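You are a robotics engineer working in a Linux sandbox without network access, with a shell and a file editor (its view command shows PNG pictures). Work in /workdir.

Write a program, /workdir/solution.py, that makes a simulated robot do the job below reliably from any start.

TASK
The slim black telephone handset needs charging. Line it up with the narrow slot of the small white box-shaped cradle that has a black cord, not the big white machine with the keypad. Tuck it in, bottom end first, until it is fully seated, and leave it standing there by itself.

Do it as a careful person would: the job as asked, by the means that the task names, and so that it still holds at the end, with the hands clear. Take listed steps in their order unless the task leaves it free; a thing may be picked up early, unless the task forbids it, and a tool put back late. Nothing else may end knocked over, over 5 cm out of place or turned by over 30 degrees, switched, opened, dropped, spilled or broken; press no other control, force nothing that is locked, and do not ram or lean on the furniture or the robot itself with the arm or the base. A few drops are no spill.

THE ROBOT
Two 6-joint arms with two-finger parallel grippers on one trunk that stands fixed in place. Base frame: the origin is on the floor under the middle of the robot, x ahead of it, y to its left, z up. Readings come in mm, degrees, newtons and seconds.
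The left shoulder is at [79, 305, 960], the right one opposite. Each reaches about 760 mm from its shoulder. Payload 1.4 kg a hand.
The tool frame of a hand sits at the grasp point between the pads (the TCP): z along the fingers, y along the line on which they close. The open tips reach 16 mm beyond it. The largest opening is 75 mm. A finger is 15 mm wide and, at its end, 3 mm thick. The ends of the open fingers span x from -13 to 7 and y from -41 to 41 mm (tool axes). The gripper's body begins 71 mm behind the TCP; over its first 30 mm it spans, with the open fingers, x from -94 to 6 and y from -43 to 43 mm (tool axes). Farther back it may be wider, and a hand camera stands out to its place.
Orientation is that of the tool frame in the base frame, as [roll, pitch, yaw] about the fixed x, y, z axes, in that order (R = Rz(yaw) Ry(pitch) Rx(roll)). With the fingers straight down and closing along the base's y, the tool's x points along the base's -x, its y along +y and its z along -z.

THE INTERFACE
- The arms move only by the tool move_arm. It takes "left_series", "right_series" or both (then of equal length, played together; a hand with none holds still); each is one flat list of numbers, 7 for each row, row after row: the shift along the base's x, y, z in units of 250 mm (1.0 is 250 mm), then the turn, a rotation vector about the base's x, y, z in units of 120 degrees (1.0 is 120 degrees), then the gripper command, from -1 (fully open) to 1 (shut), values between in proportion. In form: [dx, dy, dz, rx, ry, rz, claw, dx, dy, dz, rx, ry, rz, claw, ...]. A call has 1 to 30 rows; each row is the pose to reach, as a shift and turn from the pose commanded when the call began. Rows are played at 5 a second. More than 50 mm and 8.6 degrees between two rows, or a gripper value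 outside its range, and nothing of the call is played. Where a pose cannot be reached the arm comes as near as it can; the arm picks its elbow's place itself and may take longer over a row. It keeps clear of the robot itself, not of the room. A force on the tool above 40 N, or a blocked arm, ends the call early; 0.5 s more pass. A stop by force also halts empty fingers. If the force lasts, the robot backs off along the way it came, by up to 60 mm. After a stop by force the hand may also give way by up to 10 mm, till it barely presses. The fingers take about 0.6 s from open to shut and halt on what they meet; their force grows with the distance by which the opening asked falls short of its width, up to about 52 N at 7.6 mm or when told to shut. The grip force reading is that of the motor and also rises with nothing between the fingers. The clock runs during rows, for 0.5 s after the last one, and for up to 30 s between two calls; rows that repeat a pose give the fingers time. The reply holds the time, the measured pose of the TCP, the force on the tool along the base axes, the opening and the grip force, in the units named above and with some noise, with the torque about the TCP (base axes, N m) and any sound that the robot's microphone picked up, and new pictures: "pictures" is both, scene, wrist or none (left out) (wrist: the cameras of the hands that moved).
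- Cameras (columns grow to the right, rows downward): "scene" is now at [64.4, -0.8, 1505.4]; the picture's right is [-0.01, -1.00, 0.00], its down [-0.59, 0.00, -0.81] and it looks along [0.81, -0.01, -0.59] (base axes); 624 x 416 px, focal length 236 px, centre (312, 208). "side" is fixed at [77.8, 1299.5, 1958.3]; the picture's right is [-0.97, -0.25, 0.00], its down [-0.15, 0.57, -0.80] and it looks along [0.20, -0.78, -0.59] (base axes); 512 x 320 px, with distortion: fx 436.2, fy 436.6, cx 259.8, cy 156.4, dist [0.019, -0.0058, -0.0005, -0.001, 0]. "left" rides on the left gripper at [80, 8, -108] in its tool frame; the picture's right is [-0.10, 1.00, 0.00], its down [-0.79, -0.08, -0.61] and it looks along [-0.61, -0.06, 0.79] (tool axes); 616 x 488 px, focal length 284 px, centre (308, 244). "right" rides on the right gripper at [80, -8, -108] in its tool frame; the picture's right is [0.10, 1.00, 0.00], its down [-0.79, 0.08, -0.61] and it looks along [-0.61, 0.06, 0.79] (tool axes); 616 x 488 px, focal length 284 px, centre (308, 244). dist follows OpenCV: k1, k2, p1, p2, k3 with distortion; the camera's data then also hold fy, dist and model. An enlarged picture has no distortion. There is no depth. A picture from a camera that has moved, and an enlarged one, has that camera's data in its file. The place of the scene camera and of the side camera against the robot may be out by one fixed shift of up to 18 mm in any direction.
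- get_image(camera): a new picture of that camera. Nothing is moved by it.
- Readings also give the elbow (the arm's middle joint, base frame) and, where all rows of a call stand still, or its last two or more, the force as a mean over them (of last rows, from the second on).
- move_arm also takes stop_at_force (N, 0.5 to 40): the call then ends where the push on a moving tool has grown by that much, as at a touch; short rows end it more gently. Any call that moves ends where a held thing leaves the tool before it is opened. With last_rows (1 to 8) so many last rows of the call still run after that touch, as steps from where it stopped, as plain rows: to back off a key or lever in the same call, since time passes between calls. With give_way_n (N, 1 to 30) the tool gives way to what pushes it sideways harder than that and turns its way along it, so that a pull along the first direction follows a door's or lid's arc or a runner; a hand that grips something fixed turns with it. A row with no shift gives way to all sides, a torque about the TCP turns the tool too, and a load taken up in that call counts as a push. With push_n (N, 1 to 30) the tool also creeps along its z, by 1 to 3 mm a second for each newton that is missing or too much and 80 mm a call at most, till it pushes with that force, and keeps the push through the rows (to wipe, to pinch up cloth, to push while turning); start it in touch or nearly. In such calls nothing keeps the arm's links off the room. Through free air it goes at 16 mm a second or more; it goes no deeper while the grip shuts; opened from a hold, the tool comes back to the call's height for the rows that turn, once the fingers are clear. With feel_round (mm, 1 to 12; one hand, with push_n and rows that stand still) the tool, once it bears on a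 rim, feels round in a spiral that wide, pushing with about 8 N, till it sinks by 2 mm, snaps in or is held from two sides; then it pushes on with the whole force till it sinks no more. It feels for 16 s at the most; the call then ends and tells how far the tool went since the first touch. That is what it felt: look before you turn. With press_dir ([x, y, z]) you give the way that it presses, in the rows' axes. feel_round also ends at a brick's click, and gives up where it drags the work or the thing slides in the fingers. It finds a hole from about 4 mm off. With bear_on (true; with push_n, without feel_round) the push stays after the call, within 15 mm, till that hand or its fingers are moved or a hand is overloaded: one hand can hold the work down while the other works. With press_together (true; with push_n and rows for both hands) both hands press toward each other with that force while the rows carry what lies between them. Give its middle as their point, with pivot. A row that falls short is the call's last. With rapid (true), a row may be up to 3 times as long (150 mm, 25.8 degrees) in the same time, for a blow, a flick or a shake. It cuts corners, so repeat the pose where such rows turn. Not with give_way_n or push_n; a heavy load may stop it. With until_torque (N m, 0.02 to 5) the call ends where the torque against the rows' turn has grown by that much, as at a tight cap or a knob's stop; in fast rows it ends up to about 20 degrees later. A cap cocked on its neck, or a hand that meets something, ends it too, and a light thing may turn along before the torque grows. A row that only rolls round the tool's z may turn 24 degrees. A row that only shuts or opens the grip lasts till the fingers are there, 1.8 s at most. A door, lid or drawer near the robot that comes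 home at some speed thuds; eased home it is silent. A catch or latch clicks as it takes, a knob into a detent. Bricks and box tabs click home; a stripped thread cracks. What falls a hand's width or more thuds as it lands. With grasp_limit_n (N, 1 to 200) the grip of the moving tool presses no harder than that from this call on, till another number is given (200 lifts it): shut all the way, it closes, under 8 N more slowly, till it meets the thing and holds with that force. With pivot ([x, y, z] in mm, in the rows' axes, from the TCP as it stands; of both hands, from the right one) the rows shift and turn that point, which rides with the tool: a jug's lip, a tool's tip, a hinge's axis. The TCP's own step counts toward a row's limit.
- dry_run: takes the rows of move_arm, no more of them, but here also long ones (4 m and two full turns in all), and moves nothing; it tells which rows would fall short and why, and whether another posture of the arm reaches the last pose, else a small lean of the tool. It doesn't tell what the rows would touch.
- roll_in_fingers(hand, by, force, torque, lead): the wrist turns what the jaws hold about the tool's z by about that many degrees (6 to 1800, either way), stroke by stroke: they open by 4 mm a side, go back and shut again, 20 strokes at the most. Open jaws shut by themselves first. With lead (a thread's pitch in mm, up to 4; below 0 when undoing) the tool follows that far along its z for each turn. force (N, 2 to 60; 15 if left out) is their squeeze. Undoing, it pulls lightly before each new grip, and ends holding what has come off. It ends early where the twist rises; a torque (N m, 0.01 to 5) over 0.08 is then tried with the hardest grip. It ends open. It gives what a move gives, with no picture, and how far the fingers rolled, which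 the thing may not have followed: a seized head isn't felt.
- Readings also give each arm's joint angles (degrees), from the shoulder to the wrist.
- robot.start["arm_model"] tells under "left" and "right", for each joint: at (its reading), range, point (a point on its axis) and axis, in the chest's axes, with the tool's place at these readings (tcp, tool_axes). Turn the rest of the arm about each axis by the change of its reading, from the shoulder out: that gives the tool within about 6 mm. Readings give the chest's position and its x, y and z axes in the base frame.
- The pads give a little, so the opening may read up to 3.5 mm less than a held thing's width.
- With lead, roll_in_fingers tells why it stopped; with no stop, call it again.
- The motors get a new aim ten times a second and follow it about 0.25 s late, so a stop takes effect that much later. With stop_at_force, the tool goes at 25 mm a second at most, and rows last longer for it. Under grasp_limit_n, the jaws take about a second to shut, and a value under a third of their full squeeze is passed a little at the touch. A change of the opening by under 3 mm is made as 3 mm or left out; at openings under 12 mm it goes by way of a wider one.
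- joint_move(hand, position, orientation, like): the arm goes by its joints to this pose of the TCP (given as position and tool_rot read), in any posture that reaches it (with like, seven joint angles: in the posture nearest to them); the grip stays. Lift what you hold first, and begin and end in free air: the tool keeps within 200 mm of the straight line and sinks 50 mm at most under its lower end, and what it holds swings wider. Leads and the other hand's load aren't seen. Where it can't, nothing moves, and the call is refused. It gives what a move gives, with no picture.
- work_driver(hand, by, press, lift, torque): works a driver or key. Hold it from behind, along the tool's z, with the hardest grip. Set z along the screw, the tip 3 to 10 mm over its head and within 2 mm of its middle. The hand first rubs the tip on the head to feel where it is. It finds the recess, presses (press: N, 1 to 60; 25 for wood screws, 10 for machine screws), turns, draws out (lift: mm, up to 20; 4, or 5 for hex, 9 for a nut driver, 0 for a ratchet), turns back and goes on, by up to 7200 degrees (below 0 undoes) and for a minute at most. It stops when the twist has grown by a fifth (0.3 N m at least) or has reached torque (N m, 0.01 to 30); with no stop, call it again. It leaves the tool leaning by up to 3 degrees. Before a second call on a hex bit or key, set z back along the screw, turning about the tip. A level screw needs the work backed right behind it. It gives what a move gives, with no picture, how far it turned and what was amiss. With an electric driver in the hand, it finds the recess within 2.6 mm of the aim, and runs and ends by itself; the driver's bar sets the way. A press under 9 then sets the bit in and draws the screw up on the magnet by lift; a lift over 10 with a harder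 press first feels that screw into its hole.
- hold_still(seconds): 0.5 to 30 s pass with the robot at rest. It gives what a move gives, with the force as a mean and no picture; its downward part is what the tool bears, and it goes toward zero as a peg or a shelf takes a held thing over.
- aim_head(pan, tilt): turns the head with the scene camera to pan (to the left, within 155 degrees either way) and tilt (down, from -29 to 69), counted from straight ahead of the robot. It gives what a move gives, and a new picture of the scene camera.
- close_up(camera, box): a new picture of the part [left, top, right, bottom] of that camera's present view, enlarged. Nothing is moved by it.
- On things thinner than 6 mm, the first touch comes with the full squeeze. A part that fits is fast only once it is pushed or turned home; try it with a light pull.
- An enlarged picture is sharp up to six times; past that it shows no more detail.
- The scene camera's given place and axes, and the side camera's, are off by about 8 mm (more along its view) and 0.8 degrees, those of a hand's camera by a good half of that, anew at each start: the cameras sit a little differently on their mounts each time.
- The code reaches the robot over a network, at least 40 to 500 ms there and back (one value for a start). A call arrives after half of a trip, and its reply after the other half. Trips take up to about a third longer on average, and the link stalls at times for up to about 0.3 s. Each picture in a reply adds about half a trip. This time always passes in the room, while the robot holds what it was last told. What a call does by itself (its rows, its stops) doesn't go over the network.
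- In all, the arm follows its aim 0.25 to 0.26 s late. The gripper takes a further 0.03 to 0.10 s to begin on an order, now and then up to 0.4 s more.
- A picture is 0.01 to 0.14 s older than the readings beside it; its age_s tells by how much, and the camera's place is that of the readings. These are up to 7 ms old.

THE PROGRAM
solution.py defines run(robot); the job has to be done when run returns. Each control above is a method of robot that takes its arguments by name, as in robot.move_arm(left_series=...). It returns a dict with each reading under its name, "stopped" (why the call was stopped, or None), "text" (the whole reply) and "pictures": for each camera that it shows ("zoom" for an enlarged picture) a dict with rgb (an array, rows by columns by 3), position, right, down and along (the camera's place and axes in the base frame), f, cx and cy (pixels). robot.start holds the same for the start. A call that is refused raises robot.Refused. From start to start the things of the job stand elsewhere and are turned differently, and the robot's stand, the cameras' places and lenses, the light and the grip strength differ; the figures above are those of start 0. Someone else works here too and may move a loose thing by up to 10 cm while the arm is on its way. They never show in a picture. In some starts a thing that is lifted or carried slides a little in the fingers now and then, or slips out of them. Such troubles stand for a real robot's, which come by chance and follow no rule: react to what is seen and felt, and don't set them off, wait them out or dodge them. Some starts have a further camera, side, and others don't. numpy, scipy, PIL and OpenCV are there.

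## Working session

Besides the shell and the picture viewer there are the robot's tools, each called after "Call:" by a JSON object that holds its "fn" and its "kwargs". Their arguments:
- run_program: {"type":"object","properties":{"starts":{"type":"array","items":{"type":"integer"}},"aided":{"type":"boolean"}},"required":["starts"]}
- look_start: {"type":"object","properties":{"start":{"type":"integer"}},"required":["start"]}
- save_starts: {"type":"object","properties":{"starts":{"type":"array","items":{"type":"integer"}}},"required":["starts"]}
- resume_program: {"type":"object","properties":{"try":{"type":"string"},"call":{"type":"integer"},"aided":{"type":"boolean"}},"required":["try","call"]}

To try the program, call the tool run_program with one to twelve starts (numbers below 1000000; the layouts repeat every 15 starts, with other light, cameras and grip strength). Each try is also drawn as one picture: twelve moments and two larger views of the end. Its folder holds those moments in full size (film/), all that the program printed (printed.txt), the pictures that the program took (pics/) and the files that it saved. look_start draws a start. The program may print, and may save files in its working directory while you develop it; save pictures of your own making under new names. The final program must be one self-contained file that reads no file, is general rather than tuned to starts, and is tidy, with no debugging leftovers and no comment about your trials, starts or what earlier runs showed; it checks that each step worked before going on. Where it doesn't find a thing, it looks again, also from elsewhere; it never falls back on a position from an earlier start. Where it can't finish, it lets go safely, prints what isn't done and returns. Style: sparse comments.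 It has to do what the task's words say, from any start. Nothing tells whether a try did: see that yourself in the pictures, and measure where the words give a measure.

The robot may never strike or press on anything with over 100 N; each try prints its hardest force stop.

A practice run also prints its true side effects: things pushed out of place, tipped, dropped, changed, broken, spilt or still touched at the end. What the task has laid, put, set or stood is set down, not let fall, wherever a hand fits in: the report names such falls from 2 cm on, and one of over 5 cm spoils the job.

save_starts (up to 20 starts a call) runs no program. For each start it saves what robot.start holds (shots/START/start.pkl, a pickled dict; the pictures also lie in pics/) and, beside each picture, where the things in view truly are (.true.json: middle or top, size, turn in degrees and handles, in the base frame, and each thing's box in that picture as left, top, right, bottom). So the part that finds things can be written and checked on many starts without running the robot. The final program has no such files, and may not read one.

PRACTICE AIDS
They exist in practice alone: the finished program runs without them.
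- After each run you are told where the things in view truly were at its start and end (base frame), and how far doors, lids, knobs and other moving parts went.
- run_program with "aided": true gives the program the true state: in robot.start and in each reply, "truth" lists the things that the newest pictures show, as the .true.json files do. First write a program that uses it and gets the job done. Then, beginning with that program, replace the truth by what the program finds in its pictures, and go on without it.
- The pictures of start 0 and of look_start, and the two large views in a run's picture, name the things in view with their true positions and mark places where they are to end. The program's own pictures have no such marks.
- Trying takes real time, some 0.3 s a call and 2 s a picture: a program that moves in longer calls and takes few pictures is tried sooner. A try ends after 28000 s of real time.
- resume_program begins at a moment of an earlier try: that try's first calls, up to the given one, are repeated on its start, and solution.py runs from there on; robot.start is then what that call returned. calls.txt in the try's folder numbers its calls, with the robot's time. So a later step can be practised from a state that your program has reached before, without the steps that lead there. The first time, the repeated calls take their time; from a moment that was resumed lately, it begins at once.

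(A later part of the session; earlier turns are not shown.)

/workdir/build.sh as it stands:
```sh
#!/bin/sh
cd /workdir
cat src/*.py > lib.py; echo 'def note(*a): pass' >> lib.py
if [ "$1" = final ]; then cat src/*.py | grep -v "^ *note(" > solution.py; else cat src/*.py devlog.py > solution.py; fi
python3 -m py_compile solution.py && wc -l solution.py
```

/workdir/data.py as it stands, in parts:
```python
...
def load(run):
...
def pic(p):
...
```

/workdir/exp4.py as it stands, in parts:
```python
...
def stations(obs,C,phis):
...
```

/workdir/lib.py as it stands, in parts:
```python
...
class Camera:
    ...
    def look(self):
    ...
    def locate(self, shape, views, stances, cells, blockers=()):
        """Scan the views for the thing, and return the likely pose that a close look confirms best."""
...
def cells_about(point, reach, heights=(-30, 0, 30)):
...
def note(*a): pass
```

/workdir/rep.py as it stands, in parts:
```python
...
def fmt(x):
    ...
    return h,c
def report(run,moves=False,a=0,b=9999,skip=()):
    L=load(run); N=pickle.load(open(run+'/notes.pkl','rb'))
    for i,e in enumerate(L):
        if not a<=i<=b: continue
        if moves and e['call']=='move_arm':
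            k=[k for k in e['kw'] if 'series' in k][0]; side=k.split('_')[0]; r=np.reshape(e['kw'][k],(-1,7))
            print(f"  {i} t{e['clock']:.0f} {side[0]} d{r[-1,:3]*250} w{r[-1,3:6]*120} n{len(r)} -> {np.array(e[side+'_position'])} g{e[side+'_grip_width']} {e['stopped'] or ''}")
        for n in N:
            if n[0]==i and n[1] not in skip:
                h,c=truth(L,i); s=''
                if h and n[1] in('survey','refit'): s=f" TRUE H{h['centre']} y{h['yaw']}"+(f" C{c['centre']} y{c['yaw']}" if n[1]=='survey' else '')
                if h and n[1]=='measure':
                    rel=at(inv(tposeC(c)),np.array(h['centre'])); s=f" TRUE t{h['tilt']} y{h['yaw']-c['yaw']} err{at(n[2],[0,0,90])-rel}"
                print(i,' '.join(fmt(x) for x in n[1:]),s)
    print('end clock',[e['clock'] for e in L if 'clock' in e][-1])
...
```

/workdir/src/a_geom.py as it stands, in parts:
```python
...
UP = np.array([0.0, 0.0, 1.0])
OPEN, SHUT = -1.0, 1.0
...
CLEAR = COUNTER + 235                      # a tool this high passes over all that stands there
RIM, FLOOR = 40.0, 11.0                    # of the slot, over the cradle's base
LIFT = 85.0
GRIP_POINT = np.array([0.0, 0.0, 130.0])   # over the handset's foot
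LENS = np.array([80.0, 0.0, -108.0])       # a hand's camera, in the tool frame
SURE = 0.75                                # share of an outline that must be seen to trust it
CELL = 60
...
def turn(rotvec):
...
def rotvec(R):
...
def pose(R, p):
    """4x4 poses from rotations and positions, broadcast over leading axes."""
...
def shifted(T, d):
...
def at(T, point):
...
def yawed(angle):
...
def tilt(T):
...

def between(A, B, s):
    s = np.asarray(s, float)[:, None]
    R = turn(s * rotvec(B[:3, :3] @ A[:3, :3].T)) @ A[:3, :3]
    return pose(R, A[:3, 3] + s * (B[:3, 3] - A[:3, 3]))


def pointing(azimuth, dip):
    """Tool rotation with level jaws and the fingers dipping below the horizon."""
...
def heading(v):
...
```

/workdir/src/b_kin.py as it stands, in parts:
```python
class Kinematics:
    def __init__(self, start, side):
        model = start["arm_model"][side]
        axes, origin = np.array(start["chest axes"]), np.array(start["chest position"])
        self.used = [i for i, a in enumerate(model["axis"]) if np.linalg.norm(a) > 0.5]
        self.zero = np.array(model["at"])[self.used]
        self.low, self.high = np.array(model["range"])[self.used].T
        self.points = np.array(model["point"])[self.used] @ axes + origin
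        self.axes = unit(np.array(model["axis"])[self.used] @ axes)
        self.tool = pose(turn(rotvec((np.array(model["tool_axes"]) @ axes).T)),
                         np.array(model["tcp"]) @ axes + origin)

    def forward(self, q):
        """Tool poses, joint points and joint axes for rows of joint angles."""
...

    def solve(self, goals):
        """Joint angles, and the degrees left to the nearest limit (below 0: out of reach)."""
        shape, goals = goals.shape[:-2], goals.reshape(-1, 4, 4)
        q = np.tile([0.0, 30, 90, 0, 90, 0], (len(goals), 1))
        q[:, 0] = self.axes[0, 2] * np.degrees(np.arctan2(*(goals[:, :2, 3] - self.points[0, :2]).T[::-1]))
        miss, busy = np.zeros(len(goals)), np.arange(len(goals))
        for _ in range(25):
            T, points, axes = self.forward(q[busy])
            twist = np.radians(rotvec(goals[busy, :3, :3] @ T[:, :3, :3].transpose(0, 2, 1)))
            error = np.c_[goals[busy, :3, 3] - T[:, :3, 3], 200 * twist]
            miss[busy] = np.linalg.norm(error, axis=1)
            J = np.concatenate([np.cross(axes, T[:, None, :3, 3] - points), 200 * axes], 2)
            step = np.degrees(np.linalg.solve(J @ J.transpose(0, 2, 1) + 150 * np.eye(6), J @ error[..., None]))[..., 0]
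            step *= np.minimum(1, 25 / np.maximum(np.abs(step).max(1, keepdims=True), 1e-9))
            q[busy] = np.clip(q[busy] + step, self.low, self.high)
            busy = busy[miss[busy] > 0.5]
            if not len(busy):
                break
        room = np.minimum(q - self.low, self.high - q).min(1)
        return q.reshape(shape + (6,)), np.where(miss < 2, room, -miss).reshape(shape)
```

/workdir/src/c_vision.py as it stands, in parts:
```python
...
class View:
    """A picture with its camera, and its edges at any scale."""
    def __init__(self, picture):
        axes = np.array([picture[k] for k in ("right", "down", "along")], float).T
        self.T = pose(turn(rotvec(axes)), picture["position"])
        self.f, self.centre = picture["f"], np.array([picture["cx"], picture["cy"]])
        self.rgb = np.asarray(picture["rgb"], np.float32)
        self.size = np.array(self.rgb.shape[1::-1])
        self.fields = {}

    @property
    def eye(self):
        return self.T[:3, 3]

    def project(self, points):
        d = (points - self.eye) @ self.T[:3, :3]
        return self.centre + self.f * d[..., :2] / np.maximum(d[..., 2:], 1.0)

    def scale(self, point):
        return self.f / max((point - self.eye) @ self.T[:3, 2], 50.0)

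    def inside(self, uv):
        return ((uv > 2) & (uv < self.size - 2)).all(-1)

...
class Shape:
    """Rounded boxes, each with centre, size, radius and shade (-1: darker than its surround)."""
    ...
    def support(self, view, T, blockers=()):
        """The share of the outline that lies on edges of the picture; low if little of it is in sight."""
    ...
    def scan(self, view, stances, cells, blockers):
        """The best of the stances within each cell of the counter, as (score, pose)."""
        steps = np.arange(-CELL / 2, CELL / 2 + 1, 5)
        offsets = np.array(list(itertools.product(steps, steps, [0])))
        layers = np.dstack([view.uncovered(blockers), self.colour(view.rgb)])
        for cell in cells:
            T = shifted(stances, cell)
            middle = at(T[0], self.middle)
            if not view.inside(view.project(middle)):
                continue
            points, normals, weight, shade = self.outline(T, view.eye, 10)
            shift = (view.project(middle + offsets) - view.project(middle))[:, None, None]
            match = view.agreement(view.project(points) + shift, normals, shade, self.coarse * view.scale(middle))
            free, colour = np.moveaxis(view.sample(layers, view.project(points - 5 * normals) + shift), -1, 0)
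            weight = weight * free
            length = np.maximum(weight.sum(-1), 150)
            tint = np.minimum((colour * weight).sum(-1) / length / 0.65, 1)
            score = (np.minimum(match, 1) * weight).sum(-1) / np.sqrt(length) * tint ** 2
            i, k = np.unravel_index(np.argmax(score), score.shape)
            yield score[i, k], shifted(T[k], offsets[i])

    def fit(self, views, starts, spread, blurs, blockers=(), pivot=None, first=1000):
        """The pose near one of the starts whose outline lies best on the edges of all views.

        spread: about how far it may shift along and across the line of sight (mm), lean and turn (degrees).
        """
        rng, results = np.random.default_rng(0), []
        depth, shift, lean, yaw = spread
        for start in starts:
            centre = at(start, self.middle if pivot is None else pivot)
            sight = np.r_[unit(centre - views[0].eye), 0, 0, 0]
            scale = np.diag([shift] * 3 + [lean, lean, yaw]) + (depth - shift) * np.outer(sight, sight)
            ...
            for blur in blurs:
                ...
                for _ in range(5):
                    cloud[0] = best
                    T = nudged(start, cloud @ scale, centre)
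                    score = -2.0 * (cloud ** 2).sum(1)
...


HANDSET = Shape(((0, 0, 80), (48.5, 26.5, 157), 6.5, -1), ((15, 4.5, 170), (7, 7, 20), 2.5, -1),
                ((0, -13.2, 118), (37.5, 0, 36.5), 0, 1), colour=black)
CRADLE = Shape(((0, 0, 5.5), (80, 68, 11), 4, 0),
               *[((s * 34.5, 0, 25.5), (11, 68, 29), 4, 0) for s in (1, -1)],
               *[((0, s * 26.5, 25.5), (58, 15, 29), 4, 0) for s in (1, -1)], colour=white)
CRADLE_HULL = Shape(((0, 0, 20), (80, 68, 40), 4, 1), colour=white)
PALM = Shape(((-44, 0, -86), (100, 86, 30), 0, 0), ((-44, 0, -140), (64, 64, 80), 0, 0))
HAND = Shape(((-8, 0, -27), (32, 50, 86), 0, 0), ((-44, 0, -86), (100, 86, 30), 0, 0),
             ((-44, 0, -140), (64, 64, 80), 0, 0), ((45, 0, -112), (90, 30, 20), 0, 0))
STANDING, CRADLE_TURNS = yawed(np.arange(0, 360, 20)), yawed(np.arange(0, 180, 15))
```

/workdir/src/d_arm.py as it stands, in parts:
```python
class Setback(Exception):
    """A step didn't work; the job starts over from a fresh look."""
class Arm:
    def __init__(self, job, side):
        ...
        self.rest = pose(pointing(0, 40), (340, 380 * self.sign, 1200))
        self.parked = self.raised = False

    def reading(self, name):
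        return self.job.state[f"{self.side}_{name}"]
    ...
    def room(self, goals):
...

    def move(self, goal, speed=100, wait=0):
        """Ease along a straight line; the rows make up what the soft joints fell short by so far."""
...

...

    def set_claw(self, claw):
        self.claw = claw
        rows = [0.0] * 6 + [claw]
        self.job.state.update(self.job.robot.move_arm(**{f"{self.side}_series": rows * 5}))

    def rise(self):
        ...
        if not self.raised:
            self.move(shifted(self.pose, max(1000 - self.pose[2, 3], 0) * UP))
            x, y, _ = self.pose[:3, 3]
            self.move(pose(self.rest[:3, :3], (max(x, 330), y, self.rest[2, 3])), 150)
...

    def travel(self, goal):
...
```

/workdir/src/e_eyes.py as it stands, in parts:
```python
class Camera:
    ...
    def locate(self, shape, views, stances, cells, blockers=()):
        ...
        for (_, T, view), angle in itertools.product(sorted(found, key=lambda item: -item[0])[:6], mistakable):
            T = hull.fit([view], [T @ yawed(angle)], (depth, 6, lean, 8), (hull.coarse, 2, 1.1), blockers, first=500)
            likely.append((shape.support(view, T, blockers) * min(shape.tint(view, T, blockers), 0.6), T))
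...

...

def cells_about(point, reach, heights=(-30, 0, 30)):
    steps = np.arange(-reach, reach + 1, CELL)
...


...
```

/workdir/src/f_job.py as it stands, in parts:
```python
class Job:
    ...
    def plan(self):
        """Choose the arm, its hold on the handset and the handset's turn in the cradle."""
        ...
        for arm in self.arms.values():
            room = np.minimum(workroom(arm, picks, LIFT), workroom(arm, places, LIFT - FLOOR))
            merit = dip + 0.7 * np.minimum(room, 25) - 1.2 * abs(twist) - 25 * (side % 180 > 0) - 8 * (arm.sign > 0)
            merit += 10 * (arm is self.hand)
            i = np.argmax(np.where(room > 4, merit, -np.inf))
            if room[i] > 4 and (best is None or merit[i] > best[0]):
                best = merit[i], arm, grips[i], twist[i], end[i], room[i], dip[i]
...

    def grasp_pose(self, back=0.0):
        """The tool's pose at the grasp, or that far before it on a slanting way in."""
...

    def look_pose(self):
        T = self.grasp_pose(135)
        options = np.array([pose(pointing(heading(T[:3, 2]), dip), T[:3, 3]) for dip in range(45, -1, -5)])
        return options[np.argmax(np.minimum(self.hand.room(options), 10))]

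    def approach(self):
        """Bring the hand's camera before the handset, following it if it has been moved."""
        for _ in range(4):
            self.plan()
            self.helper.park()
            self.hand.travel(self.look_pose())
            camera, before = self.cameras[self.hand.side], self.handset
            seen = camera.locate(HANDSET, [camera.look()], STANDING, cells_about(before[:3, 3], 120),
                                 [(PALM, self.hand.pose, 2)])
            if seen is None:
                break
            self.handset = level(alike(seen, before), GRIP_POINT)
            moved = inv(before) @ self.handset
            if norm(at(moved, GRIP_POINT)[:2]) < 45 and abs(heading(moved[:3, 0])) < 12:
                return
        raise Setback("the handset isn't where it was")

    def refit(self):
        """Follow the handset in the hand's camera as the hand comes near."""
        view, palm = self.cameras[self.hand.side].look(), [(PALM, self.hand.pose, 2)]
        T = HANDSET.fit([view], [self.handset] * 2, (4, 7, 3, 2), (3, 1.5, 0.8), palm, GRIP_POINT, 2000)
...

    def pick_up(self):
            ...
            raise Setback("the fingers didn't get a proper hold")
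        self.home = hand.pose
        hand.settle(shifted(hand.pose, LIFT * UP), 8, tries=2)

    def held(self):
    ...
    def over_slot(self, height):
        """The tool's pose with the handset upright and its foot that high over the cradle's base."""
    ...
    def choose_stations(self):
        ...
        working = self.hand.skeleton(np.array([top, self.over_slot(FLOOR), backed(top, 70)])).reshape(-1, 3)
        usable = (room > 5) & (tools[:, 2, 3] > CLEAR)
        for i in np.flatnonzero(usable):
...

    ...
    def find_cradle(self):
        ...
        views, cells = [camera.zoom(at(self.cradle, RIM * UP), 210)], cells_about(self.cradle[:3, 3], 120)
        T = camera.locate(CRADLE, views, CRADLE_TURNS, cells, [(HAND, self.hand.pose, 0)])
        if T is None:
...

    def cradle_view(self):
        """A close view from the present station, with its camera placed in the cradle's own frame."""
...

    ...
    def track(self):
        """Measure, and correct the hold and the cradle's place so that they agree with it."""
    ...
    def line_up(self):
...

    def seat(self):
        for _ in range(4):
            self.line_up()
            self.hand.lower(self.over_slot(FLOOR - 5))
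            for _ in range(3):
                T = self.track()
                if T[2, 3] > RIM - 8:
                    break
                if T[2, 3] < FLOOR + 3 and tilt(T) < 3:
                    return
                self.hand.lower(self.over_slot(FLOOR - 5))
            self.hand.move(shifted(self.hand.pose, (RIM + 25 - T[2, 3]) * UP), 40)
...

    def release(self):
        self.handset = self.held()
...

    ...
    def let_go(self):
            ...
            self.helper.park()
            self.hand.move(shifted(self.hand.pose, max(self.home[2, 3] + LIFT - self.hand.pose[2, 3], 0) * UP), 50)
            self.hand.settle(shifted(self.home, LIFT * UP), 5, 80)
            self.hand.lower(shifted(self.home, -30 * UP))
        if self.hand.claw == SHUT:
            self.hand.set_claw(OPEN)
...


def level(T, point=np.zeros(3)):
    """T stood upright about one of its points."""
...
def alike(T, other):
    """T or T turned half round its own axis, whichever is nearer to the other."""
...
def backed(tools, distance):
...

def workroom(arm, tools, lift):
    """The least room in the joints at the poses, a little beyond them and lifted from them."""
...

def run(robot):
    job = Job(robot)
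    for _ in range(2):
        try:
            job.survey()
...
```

```bash
cd /workdir && ./build.sh && python3 - <<'E'
import pickle,numpy as np
np.set_printoptions(suppress=True,precision=1,linewidth=200,floatmode='fixed',sign=' ')
for run in ('009_start35','009_start38'):
    O=pickle.load(open(f'runs/{run}/exp.pkl','rb'))
    print(run,O[2][0],[i for i,o in enumerate(O) if 'reach' in o[4]])
    for i in range(3): print('   ',O[i][1]-O[i][0],(O[i][2]-O[i][3])[:3,3])
    for j in range(6):
        print('  joint',j+1,np.array([O[3+10*j+k][1][j]-O[3+10*j+k][0][j] for k in range(10)]),' z',np.array([(O[3+10*j+k][2]-O[3+10*j+k][3])[2,3] for k in range(10)]).round().astype(int))
    for i in range(63,75): print('   dq',O[i][0]-O[i-1][0],'err',O[i][1]-O[i][0],(O[i][2]-O[i][3])[:3,3])
E
```

```text
850 solution.py
009_start35 [  6.2   7.1  87.1  15.9  95.8   2.1] []
    [-0.2  0.7  0.6 -0.4  0.0  0.0] [ 0.3 -0.7 -5.0]
    [ 0.3  0.6  0.1  0.7  0.3  0.3] [-0.1  1.2 -5.2]
    [-0.0 -0.5 -0.4  0.8  0.1 -0.1] [-2.7 -0.5  5.7]
  joint 1 [-0.1  0.1  0.1  0.1  0.1  0.2 -0.2 -0.3 -0.3 -0.3]  z [ 4  4  4  3  2  2  2  2  2  2]
  joint 2 [-0.4  0.6  0.9  0.9  0.7  0.5 -0.5 -0.7 -0.6 -0.5]  z [ 1 -6 -9 -8 -5 -4  2  3  2  1]
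  joint 3 [-0.1  0.7  0.4  0.9  0.3  0.6 -0.3 -0.5 -0.3 -0.4]  z [ 4 -3 -1 -5 -1 -4  4  5  3  4]
  joint 4 [-0.1  0.3  1.0  1.1  0.8  0.9 -0.0 -0.5 -0.4 -0.6]  z [ 3  2 -1 -1  0 -1  2  3  2  3]
  joint 5 [-0.2  0.6  0.1 -0.0  0.1  0.3 -0.3 -0.4 -0.2 -0.1]  z [ 1  1 -1 -1  0  0  0 -1  0  0]
  joint 6 [-0.2  0.4  0.3  0.3  0.3  0.1 -0.1 -0.3  0.1 -0.3]  z [ 0  1  0  0  1  1 -1  0 -1  0]
   dq [-0.4 -0.2 -0.3 -0.4 -0.9 -0.2] err [ 0.3  0.1  0.2  0.6  0.6  0.0] [-1.3  0.5 -3.7]
   dq [ 1.6  1.4  1.0 -2.4  2.6 -1.3] err [-0.1 -0.5 -0.3  0.3 -0.2  0.3] [-1.9 -0.7  6.4]
   dq [-0.7 -5.0  6.4 -1.3 -0.4  0.7] err [ 0.3  0.8 -0.6  0.9  0.1 -0.0] [ 1.0  1.7 -4.2]
   dq [-0.3  3.7 -5.9  1.9 -2.3  2.5] err [ 0.1 -0.7  0.6 -0.3  0.0 -0.2] [-2.3  0.5  1.9]
   dq [ 0.0  0.7  0.0 -0.4  1.4 -3.1] err [ 0.2 -0.6  0.4 -0.1 -0.1  0.4] [-2.2  1.6  1.5]
   dq [-0.8 -1.9  0.3  2.6 -1.7  1.8] err [ 0.2  0.9 -0.1 -0.6  0.4 -0.3] [ 4.0  1.0 -5.0]
   dq [-1.0 -0.7  1.0 -2.6 -2.9  0.3] err [ 0.2  0.7 -0.1  0.3  0.5 -0.1] [ 1.7  0.4 -5.3]
   dq [ 1.0  5.3 -8.7  7.5  1.2 -2.2] err [-0.2 -0.5  0.2  0.1 -0.2  0.2] [-1.7 -1.3  2.0]
   dq [ 1.5 -0.6  2.4 -3.9  3.8 -0.2] err [-0.2  0.2 -0.2  0.6 -0.4  0.3] [-0.1 -0.6 -2.5]
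   dq [-0.4 -5.3  7.4 -3.8  0.6  3.0] err [ 0.0  0.7 -0.5  0.6 -0.3 -0.3] [ 1.7  1.2 -4.0]
   dq [-1.4  2.8 -7.5  6.9 -1.4 -2.1] err [ 0.2 -0.6  0.5 -0.6  0.3  0.5] [-1.4  1.4  2.3]
   dq [ 2.2  2.4 -0.4 -2.4  1.6 -2.2] err [-0.1 -0.7  0.5  0.4  0.0  0.5] [-3.6 -0.5 -0.2]
009_start38 [  6.2   7.1  87.1  15.9  95.8   2.1] []
    [ 0.0  0.8  0.6 -0.4 -0.1  0.0] [ 0.1  0.2 -7.0]
    [ 0.0  0.4 -0.1  0.4  0.0  0.2] [ 0.8 -0.3 -2.3]
    [-0.3 -0.5 -0.2  0.4 -0.4 -0.2] [-2.1 -1.2  3.9]
  joint 1 [-0.2  0.1  0.1  0.1  0.3  0.2 -0.2 -0.2 -0.1 -0.2]  z [ 3  3  3  3  3  2  2  2  2  2]
  joint 2 [-0.6  0.3  0.7  0.9  0.6  0.4 -0.6 -0.7 -0.7 -0.7]  z [ 5 -4 -8 -9 -6 -3  5  5  6  5]
  joint 3 [-0.4  0.4  0.5  0.8  0.3  0.3  0.0  0.1  0.0  0.1]  z [ 8  0 -1 -3 -1 -1  3  1  3  3]
  joint 4 [-0.6  0.3  0.8  0.9  0.8  0.9 -0.2 -0.1 -0.8 -0.5]  z [ 4  0 -2 -2 -1 -2  2  1  3  2]
  joint 5 [-0.4 -0.1  0.5  0.3  0.5  0.4 -0.6 -0.5 -0.7 -0.4]  z [ 1  1  2  1  1  1  0  1  1  1]
  joint 6 [-0.4  0.2  0.4  0.5  0.4  0.2 -0.3 -0.3 -0.3 -0.2]  z [ 0  0  0  0  1  0  0  0  0  1]
   dq [-0.4 -0.2 -0.3 -0.4 -0.9 -0.2] err [ 0.1 -0.0  0.3  0.5  0.2 -0.1] [-1.5  0.1 -3.9]
   dq [ 1.6  1.4  1.0 -2.4  2.6 -1.3] err [-0.3 -0.5 -0.4  0.5 -0.6  0.3] [-1.6 -0.9  5.2]
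   dq [-0.7 -5.0  6.4 -1.3 -0.4  0.7] err [ 0.1  0.7 -0.7  0.8 -0.1  0.2] [ 1.3  1.3 -2.7]
   dq [-0.3  3.7 -5.9  1.9 -2.3  2.5] err [ 0.2 -0.7  0.8 -0.6  0.5 -0.1] [-1.9 -0.1  1.5]
   dq [ 0.0  0.7  0.0 -0.4  1.4 -3.1] err [ 0.2 -0.6  0.4  0.1 -0.0  0.3] [-2.4  1.4  1.4]
   dq [-0.8 -1.9  0.3  2.6 -1.7  1.8] err [ 0.1  0.7  0.0 -0.6  0.3 -0.0] [ 3.7  0.8 -4.8]
   dq [-1.0 -0.7  1.0 -2.6 -2.9  0.3] err [ 0.3  0.7 -0.4  0.7  0.6 -0.2] [ 1.3  0.6 -5.2]
   dq [ 1.0  5.3 -8.7  7.5  1.2 -2.2] err [-0.2 -0.6  0.5 -0.4 -0.4  0.2] [-1.6 -1.1  1.9]
   dq [ 1.5 -0.6  2.4 -3.9  3.8 -0.2] err [-0.3  0.0 -0.7  1.0 -0.7  0.2] [-0.7 -0.3  2.4]
   dq [-0.4 -5.3  7.4 -3.8  0.6  3.0] err [ 0.0  0.6 -0.6  0.7 -0.5 -0.2] [ 1.2  1.6 -3.1]
   dq [-1.4  2.8 -7.5  6.9 -1.4 -2.1] err [ 0.1 -0.7  0.9 -0.9  0.3  0.4] [-1.5  0.9  1.5]
   dq [ 2.2  2.4 -0.4 -2.4  1.6 -2.2] err [-0.2 -0.7  1.0  0.3 -0.6  0.3] [-4.0 -0.6 -2.3]
```

```bash
cd /workdir && python3 - <<'E'
p='src/b_kin.py'; s=open(p).read()
s=s.replace("""        self.low, self.high = np.array(model["range"])[self.used].T
""","""        self.low, self.high = np.array(model["range"])[self.used].T + [(3, 3, 20, 3, 5, 3), (-3, -3, -5, -3, -5, -3)]
""")
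s=s.replace("def solve(self, goals):","def solve(self, goals, seed=None):")
s=s.replace("""goals[:, :2, 3] - self.points[0, :2]).T[::-1]))
""","""goals[:, :2, 3] - self.points[0, :2]).T[::-1]))
        if seed is not None:
            q[:] = seed
""")
old=s[s.index("            step = np.degrees(np.linalg.solve"):s.index("            step *= ")]
new="""            push = (J @ error[..., None])[..., 0]
            J[(q[busy] <= self.low) & (push < 0) | (q[busy] >= self.high) & (push > 0)] = 0
            step = np.degrees(np.linalg.solve(J @ J.transpose(0, 2, 1) + 150 * np.eye(6), J @ error[..., None]))[..., 0]
"""
s=s.replace(old,new).replace("miss[busy] > 0.5]","miss[busy] > 0.2]")
open(p,'w').write(s)

p='src/a_geom.py'; s=open(p).read()
s=s.replace("RIM, FLOOR = 40.0, 11.0 ","RIM, FLOOR = 40.0, 12.0 ")
s=s.replace("SURE = 0.75","PLAY = np.array([0.2, 0.65, 0.5, 0.65, 0.35, 0.3])   # degrees that friction holds each joint back\nSURE = 0.75")
open(p,'w').write(s)

p='src/d_arm.py'; s=open(p).read()
s=s.replace("""        self.parked = self.raised = False
""","""        self.parked = self.raised = False
        self.play, self.way = PLAY, np.zeros(6)
""")
s=s.replace("""    @property
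    def holding(self):""","""    @property
    def joints(self):
        return np.array(self.reading("joint angles"))[self.kinematics.used]

    @property
    def holding(self):""")
old=s[s.index("    def move(self"):s.index("    def set_claw(")]
new='''    def path(self, goal):
        """Joint angles along the line to the goal, as near to it as the joints allow."""
        origin = self.kinematics.forward(self.joints[None])[0]
        line = origin @ inv(self.pose) @ between(self.pose, goal, np.linspace(0, 1, 9)[1:])
        return np.r_[self.joints[None], self.kinematics.solve(line, self.joints)[0]]

    def move(self, goal, speed=100, wait=0):
        """Ease to the goal, with a lead for the friction of each joint that turns back."""
        path, held = self.path(goal), self.holding
        way = np.where(np.ptp(path, axis=0) > 0.4 * self.play, np.sign(path[-1] - path[-2]), self.way)
        tools = self.kinematics.forward(path)[0]
        shift, twist = offsets(tools[:-1], tools[1:])
        steps = np.max([norm(shift, axis=1), 6 * norm(twist, axis=1), 3 * abs(np.diff(path, axis=0)).max(1)], axis=0)
        length = np.r_[0, np.cumsum(steps + 1e-3)]
        count = int(np.clip(np.ceil(5 * length[-1] / speed), 2, 30 - wait))
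        progress = np.r_[0.5 - 0.5 * np.cos(np.pi * np.arange(1, count + 1) / count), np.ones(wait)]
        angles = np.array([np.interp(progress * length[-1], length, joint) for joint in path.T]).T
        lead = np.outer(progress, self.play * (way - self.way))
        shift, twist = offsets(tools[0], self.kinematics.forward(angles + lead)[0])
        reply = self.send(np.c_[shift / 250, twist / 120, np.full(len(shift), self.claw)])
        short = np.clip(path[-1] - self.joints, -1, 1)
        self.play, self.way = np.clip(self.play + 0.08 * short * (way - self.way), 0.6 * PLAY, 2.2 * PLAY), way
        self.parked = False
        note('move', self.side, (self.pose - tools[-1])[:3, 3] - (goal - tools[-1])[:3, 3], norm(tools[-1][:3, 3] - goal[:3, 3]), self.joints, self.play * 10)
        if held and not self.holding:
            raise Setback("the handset slipped out of the fingers")
        if reply["stopped"]:
            raise Setback(f"the {self.side} arm stopped: {reply['stopped']}")

    def send(self, rows):
        reply = self.job.robot.move_arm(**{f"{self.side}_series": np.ravel(rows).tolist()})
        self.job.state.update(reply)
        return reply

    def settle(self, goal, tolerance, speed=60, tries=3):
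        for _ in range(tries):
            self.move(goal, speed)
            if norm(goal[:3, 3] - self.pose[:3, 3]) < tolerance:
                break

    def lower(self, goal):
        """Sink toward the goal in short steps, till it is reached or something bears the hand."""
        pressed = 0.0
        while pressed < 9 and self.pose[2, 3] > goal[2, 3] + 2:
            height = self.pose[2, 3] - goal[2, 3]
            self.move(shifted(goal, (height - 6) * UP), 30)
            sunk = height - self.pose[2, 3] + goal[2, 3]
            pressed = pressed + 6 - sunk if sunk < 3 else 0.0

'''
s=s.replace(old,new)
s=s.replace("""        rows = [0.0] * 6 + [claw]
        self.job.state.update(self.job.robot.move_arm(**{f"{self.side}_series": rows * 5}))
""","""        self.send([[0.0] * 6 + [claw]] * 5)
""")
s=s.replace("""            self.move(shifted(self.pose, max(1000 - self.pose[2, 3], 0) * UP))
""","""            if self.pose[2, 3] < 990:
                self.move(shifted(self.pose, (1000 - self.pose[2, 3]) * UP))
""")
open(p,'w').write(s)

p='src/a_geom.py'; s=open(p).read()
s=s.replace("""def between(A, B, s):""","""def offsets(A, B):
    \"\"\"Shifts and rotation vectors that lead from the poses A to the poses B.\"\"\"
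    return B[..., :3, 3] - A[..., :3, 3], rotvec(B[..., :3, :3] @ np.swapaxes(A[..., :3, :3], -1, -2))


def between(A, B, s):""")
s=s.replace("""    s = np.asarray(s, float)[:, None]
    R = turn(s * rotvec(B[:3, :3] @ A[:3, :3].T)) @ A[:3, :3]
    return pose(R, A[:3, 3] + s * (B[:3, 3] - A[:3, 3]))
""","""    shift, twist = offsets(A, B)
    return pose(turn(np.outer(s, twist)) @ A[:3, :3], A[:3, 3] + np.outer(s, shift))
""")
open(p,'w').write(s)

p='src/c_vision.py'; s=open(p).read()
s=s.replace("offsets = np.array(list(itertools.product(steps, steps, [0])))","spots = np.array(list(itertools.product(steps, steps, [0])))").replace("middle + offsets","middle + spots").replace("offsets[i])","spots[i])")
s=s.replace("""                    cloud[0] = best
""","""                    cloud = np.clip(np.r_[best[None], cloud], -3, 3)
""")
open(p,'w').write(s)

p='src/f_job.py'; s=open(p).read()
old=s[s.index('    def look_pose('):s.index('    def refit(')]
new='''    def look_pose(self):
        """A high pose near the way in, from which the hand's camera sees the whole handset."""
        options = np.array(list(itertools.product(range(-60, 61, 10), ((50, 100), (45, 130), (40, 170), (35, 230)))), object)
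        azimuth = heading(self.grasp_pose()[:3, 2])
        tools = np.array([backed(pose(pointing(azimuth + swing, dip), at(self.handset, 225 * UP)), back)
                          for swing, (dip, back) in options])
        cost = np.array([abs(swing) + back / 8 for swing, (_, back) in options])
        return tools[np.argmax(10 * np.minimum(self.hand.room(tools), 6) - cost)]

    def approach(self):
        """Bring the hand's camera before the handset, and tell by it where the hand will meet both things."""
        self.plan()
        self.hand.travel(self.look_pose())
        camera = self.cameras[self.hand.side]
        stances = pose(self.handset[:3, :3], np.zeros(3)) @ yawed(np.array([-8, 0, 8, 172, 180, 188]))
        seen = camera.locate(HANDSET, [camera.look()], stances, cells_about(self.handset[:3, 3], 60),
                             [(PALM, self.hand.pose, 2)])
        if seen is None:
            raise Setback("the handset isn't where it was")
        shift = at(seen, GRIP_POINT) - at(self.handset, GRIP_POINT)
        if norm(shift[:2]) > 60:
            raise Setback("the handset has been moved")
        self.handset = shifted(self.handset, shift)

'''
s=s.replace(old,new)
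s=s.replace("""        self.home = hand.pose
        hand.settle(shifted(hand.pose, LIFT * UP), 8, tries=2)
""","""        self.handset = level(self.held(), GRIP_POINT)
        self.cradle[2, 3] = self.handset[2, 3]
        hand.settle(shifted(backed(hand.pose, 15), LIFT * UP), 10, tries=2)
""")
old=s[s.index('    def seat('):s.index('    def release(')]
new='''    def seat(self):
        for _ in range(5):
            self.line_up()
            self.hand.lower(self.over_slot(FLOOR - 12))
            T = self.track()
            if T[2, 3] < FLOOR + 4 and tilt(T) < 3.5:
                return
            self.hand.move(shifted(self.hand.pose, (RIM + 30 - T[2, 3]) * UP), 40)
        raise Setback("the handset doesn't go into the slot")

'''
s=s.replace(old,new)
old=s[s.index("            self.hand.move(shifted(self.hand.pose, max(self.home"):s.index("        if self.hand.claw == SHUT:")]
new='''            home = self.handset @ self.grip
            self.hand.move(shifted(self.hand.pose, max(home[2, 3] + LIFT - self.hand.pose[2, 3], 0) * UP), 50)
            self.hand.settle(shifted(home, LIFT * UP), 10, 80)
            self.hand.lower(shifted(home, -40 * UP))
'''
s=s.replace(old,new)
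old=s[s.index("def workroom("):s.index("def run(")]
new='''def workroom(arm, tools, back, lift):
    """The least room in the joints at the poses, a little beyond them and lifted from them."""
    return arm.room(np.array([backed(tools, -12), backed(tools, 25), shifted(backed(tools, back), lift * UP)])).min(0)


'''
s=s.replace(old,new)
s=s.replace("np.minimum(workroom(arm, picks, LIFT), workroom(arm, places, LIFT - FLOOR))","np.minimum(workroom(arm, picks, 30, LIFT), workroom(arm, places, -10, LIFT - FLOOR))")
s=s.replace("np.where(room > 4, merit","np.where(room > 1, merit").replace("if room[i] > 4 and","if room[i] > 1 and").replace("usable = (room > 5)","usable = (room > 2)")
s=s.replace("for _ in range(2):\n        try:","for _ in range(4):\n        try:")
open(p,'w').write(s)
E
sed -i "s/def report(run,moves=False,a=0,b=9999,skip=()):/def report(run,moves=False,a=0,b=9999,skip=()):\n    skip=skip if moves else ('move',)/" rep.py
./build.sh; python3 t12.py | paste - - - | cut -c1-220
```

```text
878 solution.py
0 [527. -73.] -137.0 [ 600. -160.]	    ('plan', 'right', ((0.0), (180.0), (26.03667899891427), (30.0)))	    ('stations', ([110.,  21., 560.,  32.]), ([155.,  21., 560.,   0.]), (22.829384620612757), (24.23003909851998), 
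1 [582. -81.] -49.0 [ 559. -149.]	    ('plan', 'right', ((0.0), (0.0), (19.892384067951454), (35.0)))	    ('stations', ([105.,  21., 560.,  32.]), ([150.,  25., 490.,   0.]), (16.123443748322217), (25.892312016179282), (
2 [621. 118.] -22.0 [550. -60.]	    ('plan', 'left', ((0.0), (0.0), (20.1184934838928), (15.0)))	    ('stations', ([115.,  25., 490., -32.]), ([155.,  21., 560.,   0.]), (5.297541680739982), (12.176353787230312), (40.0))
3 [635. -12.] -104.0 [ 550. -210.]	    ('plan', 'right', ((0.0), (180.0), (12.347377283419796), (5.0)))	    ('stations', ([105.,  21., 560.,  32.]), ([150.,  21., 560.,   0.]), (24.165051682033607), (23.075576512870967),
4 [558. -18.] -141.0 [ 550. -160.]	    ('plan', 'right', ((0.0), (180.0), (25.755205497251872), (35.0)))	    ('stations', ([105.,  21., 560.,  32.]), ([150.,  21., 560.,   0.]), (18.982007091679492), (22.75099955685271),
5 [ 698. -158.] 179.0 [ 600. -210.]	    ('plan', 'right', ((0.0), (180.0), (23.517086516780104), (20.0)))	    ('stations', ([110.,  21., 560.,  16.]), ([155.,  21., 560.,   0.]), (17.815854886031303), (22.34737756738), (
6 [547. -15.] 40.0 [ 550. -160.]	    ('plan', 'right', ((0.0), (0.0), (29.625678878478794), (35.0)))	    ('stations', ([105.,  21., 560.,  32.]), ([150.,  21., 560.,   0.]), (18.920192657522747), (22.778454420100147), (4
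7 [534. 158.] 81.0 [ 550. -110.]	    ('plan', 'right', ((0.0), (0.0), (30.085633173725213), (5.0)))	    ('stations', ([110.,  25., 490.,  32.]), ([150.,  21., 560.,   0.]), (19.905137761319907), (21.294253536451507), (40
8 [616. 120.] -13.0 [550. -60.]	    ('plan', 'left', ((0.0), (0.0), (20.12111684805511), (15.0)))	    ('stations', ([115.,  25., 490., -32.]), ([155.,  21., 560.,   0.]), (5.194347624269724), (12.12609849378343), (40.0))
9 [549. -25.] 1.0 [ 550. -110.]	    ('plan', 'right', ((0.0), (0.0), (30.512742652731205), (30.0)))	    ('stations', ([110.,  25., 490.,  32.]), ([155.,  21., 560., -16.]), (19.870312499092094), (24.621742272042987), (45
10 [621.  70.] 52.0 [ 600. -210.]	    ('plan', 'right', ((0.0), (0.0), (22.160100043437964), (15.0)))	    ('stations', ([110.,  21., 560.,  16.]), ([155.,  21., 560.,   0.]), (17.800661801636025), (22.307673012206664), (
11 [593. 154.] 135.0 [ 550. -110.]	    ('plan', 'left', ((0.0), (180.0), (21.846250264643274), (5.0)))	    ('stations', ([120.,  25., 490., -32.]), ([145.,  25., 490., -16.]), (4.8085279858210725), (16.479377678862676), 
12 [437. -73.] 78.0 [ 550. -110.]	    ('plan', 'right', ((0.0), (0.0), (23.01101749895799), (30.0)))	    ('stations', ([110.,  25., 490.,  32.]), ([155.,  21., 560., -16.]), (19.78460944367133), (24.597782954744446), (45
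13 [582.  76.] -137.0 [ 550. -160.]	    ('plan', 'right', ((0.0), (180.0), (32.607454274785454), (20.0)))	    ('stations', ([105.,  21., 560.,  32.]), ([150.,  21., 560.,   0.]), (19.010609304115732), (22.76091834834711)
14 [589.  85.] 33.0 [ 550. -160.]	    ('plan', 'right', ((0.0), (0.0), (27.515660311032875), (20.0)))	    ('stations', ([105.,  21., 560.,  32.]), ([150.,  21., 560.,   0.]), (18.967673436039405), (22.79346237738457), (4
0.21318316459655762 0.503532886505127		
```

```bash
cd /workdir && cat > t15.py <<'E'
from rep import *
import time
def cases(pat):
    for run in sorted(glob.glob(pat)):
        L=load(run); N=pickle.load(open(run+'/notes.pkl','rb'))
        idx={n[0] for n in N if n[1]=='locate' and n[2]!='scene' and not n[3]}
        S=[n for n in N if n[1]=='survey']
        for i in sorted(idx):
            if i-1 not in idx: yield run,i-1,View(pic(L[i-1]['pictures']['zoom'])),[s for s in S if s[0]<i][-1][3]
if __name__=='__main__':
  H1=Shape(((0, 0, 20), (80, 68, 40), 4, 1), colour=white); H0=Shape(((0, 0, 20), (80, 68, 40), 4, 0), colour=white)
  for run,i,v,C in cases('runs/00[78]*'):
    t0=time.time()
    cells=cells_about(C[:3,3],120)
    res=[]
    for Hs,Hf,st in ((H1,H0,C[None]*1),(H0,H0,C[None]*1),(H1,H1,C[None]*1)):
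      st=pose(C[:3,:3],np.zeros(3))@yawed(np.array([-7,0,7]))
      found=sorted(Hs.scan(v,st,cells,[]),key=lambda x:-x[0])[:5]
      out=[]
      for sc,T0 in found:
        T=Hf.fit([v],[T0],(25,6,3,4),(4,2),first=400)
        T=CRADLE.fit([v],[T],(10,3,2,3),(1.5,),first=150)
        out.append(int(100*CRADLE.support(v,T)))
      res.append(out)
    print(run[5:],i,res,fmt(time.time()-t0))
E
python3 t15.py
```

```text
007_start23 32 [[91, 91, 91, 91, 91], [91, 91, 91, 91, 90], [91, 91, 91, 91, 90]] 2.32
007_start23 46 [[96, 96, 96, 96, 96], [96, 96, 96, 96, 96], [96, 96, 96, 96, 96]] 2.49
007_start23 54 [[84, 71, 84, 36, 68], [65, 84, 84, 84, 72], [82, 72, 83, 37, 63]] 2.96
007_start23 62 [[89, 89, 89, 73, 69], [89, 89, 89, 89, 62], [89, 89, 89, 74, 71]] 2.33
007_start23 72 [[83, 63, 83, 69, 83], [63, 83, 83, 83, 69], [82, 64, 83, 75, 83]] 2.11
007_start23 80 [[90, 90, 89, 73, 71], [90, 90, 90, 90, 90], [90, 90, 90, 72, 75]] 2.39
007_start23 90 [[83, 70, 82, 69, 70], [72, 83, 82, 82, 69], [82, 82, 82, 68, 67]] 2.26
008_start31 26 [[91, 91, 91, 72, 35], [91, 91, 91, 70, 91], [92, 91, 91, 57, 35]] 2.22
008_start31 33 [[94, 93, 93, 94, 94], [94, 94, 93, 44, 93], [94, 94, 93, 94, 94]] 2.14
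008_start33 41 [[88, 69, 16, 46, 38], [69, 69, 69, 69, 88], [89, 87, 17, 55, 38]] 2.26
008_start33 48 [[86, 85, 85, 86, 86], [85, 86, 86, 86, 85], [85, 86, 87, 85, 85]] 2.14
008_start35 31 [[87, 89, 48, 53, 25], [89, 75, 74, 72, 89], [72, 73, 43, 53, 29]] 2.24
008_start35 39 [[77, 77, 76, 51, 92], [71, 78, 77, 92, 82], [63, 63, 63, 52, 92]] 2.21
008_start35 46 [[49, 51, 51, 53, 91], [68, 83, 70, 69, 87], [53, 52, 55, 52, 91]] 2.34
008_start38 26 [[92, 92, 92, 92, 92], [92, 92, 92, 93, 92], [92, 93, 93, 93, 92]] 2.29
008_start38 32 [[95, 95, 95, 96, 95], [95, 95, 95, 95, 95], [95, 95, 95, 95, 95]] 2.20
```

```bash
cd /workdir && cat > t17.py <<'E'
from t15 import *
B=lambda sh:((0, 0, 20), (80, 68, 40), 4, sh); SL=((0,0,39),(60,40,0),0,0)
H1=Shape(B(1),colour=white); H0=Shape(B(0),colour=white); S1=Shape(B(1),SL,colour=white); S0=Shape(B(0),SL,colour=white)
for run,i,v,C in cases('runs/00[78]*'):
    cells=cells_about(C[:3,3],120)
    res=[]; ts=[]
    for Hs,Hf,bl in ((S1,S0,(3,2)),(S0,S0,(3,2)),(H1,CRADLE,(2.5,)),(S1,CRADLE,(2.5,))):
      t0=time.time()
      st=pose(C[:3,:3],np.zeros(3))@yawed(np.array([-7,0,7]))
      found=sorted(Hs.scan(v,st,cells,[]),key=lambda x:-x[0])[:5]
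      out=[]
      for sc,T0 in found:
        T=Hf.fit([v],[T0],(25,4,2.5,3),bl,first=600)
        T=CRADLE.fit([v],[T],(10,3,2,3),(1.5,),first=150)
        out.append(int(100*CRADLE.support(v,T)))
      res.append(out); ts.append(time.time()-t0)
    print(run[5:],i,res,fmt(ts))
E
python3 t17.py
```

```text
007_start23 32 [[91, 91, 91, 92, 91], [91, 91, 91, 91, 91], [91, 91, 78, 91, 91], [91, 90, 78, 91, 91]] [1.20 0.69 0.69 0.75]
007_start23 46 [[96, 96, 96, 96, 96], [96, 96, 96, 96, 96], [95, 95, 94, 94, 94], [95, 96, 96, 96, 96]] [1.12 0.67 0.74 0.73]
007_start23 54 [[83, 83, 78, 83, 83], [83, 78, 83, 83, 76], [83, 76, 84, 37, 78], [83, 84, 77, 84, 78]] [1.21 0.70 0.71 0.76]
007_start23 62 [[89, 89, 89, 38, 74], [89, 89, 89, 46, 89], [89, 89, 89, 69, 69], [89, 89, 89, 37, 69]] [1.15 0.81 0.69 0.84]
007_start23 72 [[82, 83, 81, 83, 83], [82, 82, 83, 83, 51], [82, 81, 83, 77, 83], [83, 82, 78, 83, 79]] [1.32 0.79 0.70 0.75]
007_start23 80 [[90, 90, 90, 37, 36], [90, 90, 90, 51, 88], [90, 79, 90, 73, 70], [90, 90, 90, 40, 26]] [1.31 0.72 0.75 0.84]
007_start23 90 [[83, 82, 83, 82, 73], [83, 82, 83, 82, 72], [82, 82, 82, 73, 83], [82, 82, 72, 82, 83]] [1.25 0.73 0.73 0.84]
008_start31 26 [[90, 91, 91, 62, 91], [90, 90, 91, 91, 60], [91, 92, 91, 78, 35], [92, 91, 91, 76, 91]] [1.28 0.71 0.77 0.80]
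008_start31 33 [[93, 94, 94, 93, 94], [93, 94, 94, 94, 93], [94, 94, 93, 93, 94], [94, 94, 94, 93, 94]] [1.18 0.77 0.71 0.83]
008_start33 41 [[88, 89, 58, 56, 16], [89, 89, 88, 66, 88], [90, 89, 16, 88, 38], [88, 89, 87, 53, 16]] [1.23 0.83 0.72 0.81]
008_start33 48 [[86, 85, 85, 85, 86], [86, 86, 85, 85, 86], [85, 85, 85, 85, 86], [85, 85, 85, 86, 85]] [1.18 0.71 0.72 1.10]
008_start35 31 [[88, 89, 89, 87, 45], [88, 89, 63, 89, 89], [87, 89, 47, 56, 30], [89, 88, 89, 88, 57]] [1.29 0.85 0.83 1.21]
008_start35 39 [[92, 92, 92, 63, 92], [92, 91, 92, 92, 92], [77, 77, 78, 52, 92], [91, 92, 92, 77, 92]] [2.53 1.62 1.65 1.78]
008_start35 46 [[91, 91, 51, 91, 91], [91, 91, 60, 91, 91], [54, 53, 53, 53, 88], [90, 88, 54, 87, 91]] [2.73 1.79 1.61 1.55]
008_start38 26 [[92, 92, 92, 92, 92], [92, 92, 92, 79, 92], [92, 92, 92, 92, 92], [92, 92, 92, 92, 82]] [1.20 0.70 0.69 0.86]
008_start38 32 [[95, 95, 95, 95, 95], [95, 95, 95, 95, 95], [95, 95, 95, 95, 95], [95, 95, 95, 95, 95]] [1.14 0.69 0.69 0.74]
```

```bash
cd /workdir && python3 - <<'E'
p='src/c_vision.py'; s=open(p).read()
s=s.replace("CRADLE_HULL = Shape(((0, 0, 20), (80, 68, 40), 4, 1), colour=white)","CRADLE_HULL = Shape(((0, 0, 20), (80, 68, 40), 4, 0), ((0, 0, 39), (60, 40, 0), 0, 0), colour=white)")
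open(p,'w').write(s)
p='src/e_eyes.py'; s=open(p).read()
s=s.replace("(depth, 6, lean, 8), (hull.coarse, 2, 1.1), blockers, first=500)","(depth, 5, lean, 6), (hull.coarse, 2, 1.1), blockers, first=600)")
s=s.replace("""def cells_about(""","""def turned_like(T, angles):
    return pose(T[:3, :3], np.zeros(3)) @ yawed(np.array(angles))


def cells_about(""")
open(p,'w').write(s)
p='src/f_job.py'; s=open(p).read()
s=s.replace("stances = pose(self.handset[:3, :3], np.zeros(3)) @ yawed(np.array([-8, 0, 8, 172, 180, 188]))","stances = turned_like(self.handset, (-8, 0, 8, 172, 180, 188))")
old=s[s.index("        T = camera.locate(CRADLE, views, CRADLE_TURNS, cells, [(HAND"):s.index("    def cradle_view(")]
new='''        for stances in (turned_like(self.cradle, (-7, 0, 7)), CRADLE_TURNS):
            T = camera.locate(CRADLE, views, stances, cells, [(HAND, self.hand.pose, 0)])
            if T is not None:
                self.stations[0].cradle = alike(T, self.cradle)
                return
        raise Setback("the cradle isn't where it was")

'''
s=s.replace(old,new)
open(p,'w').write(s)
E
./build.sh
```

```text
884 solution.py
```

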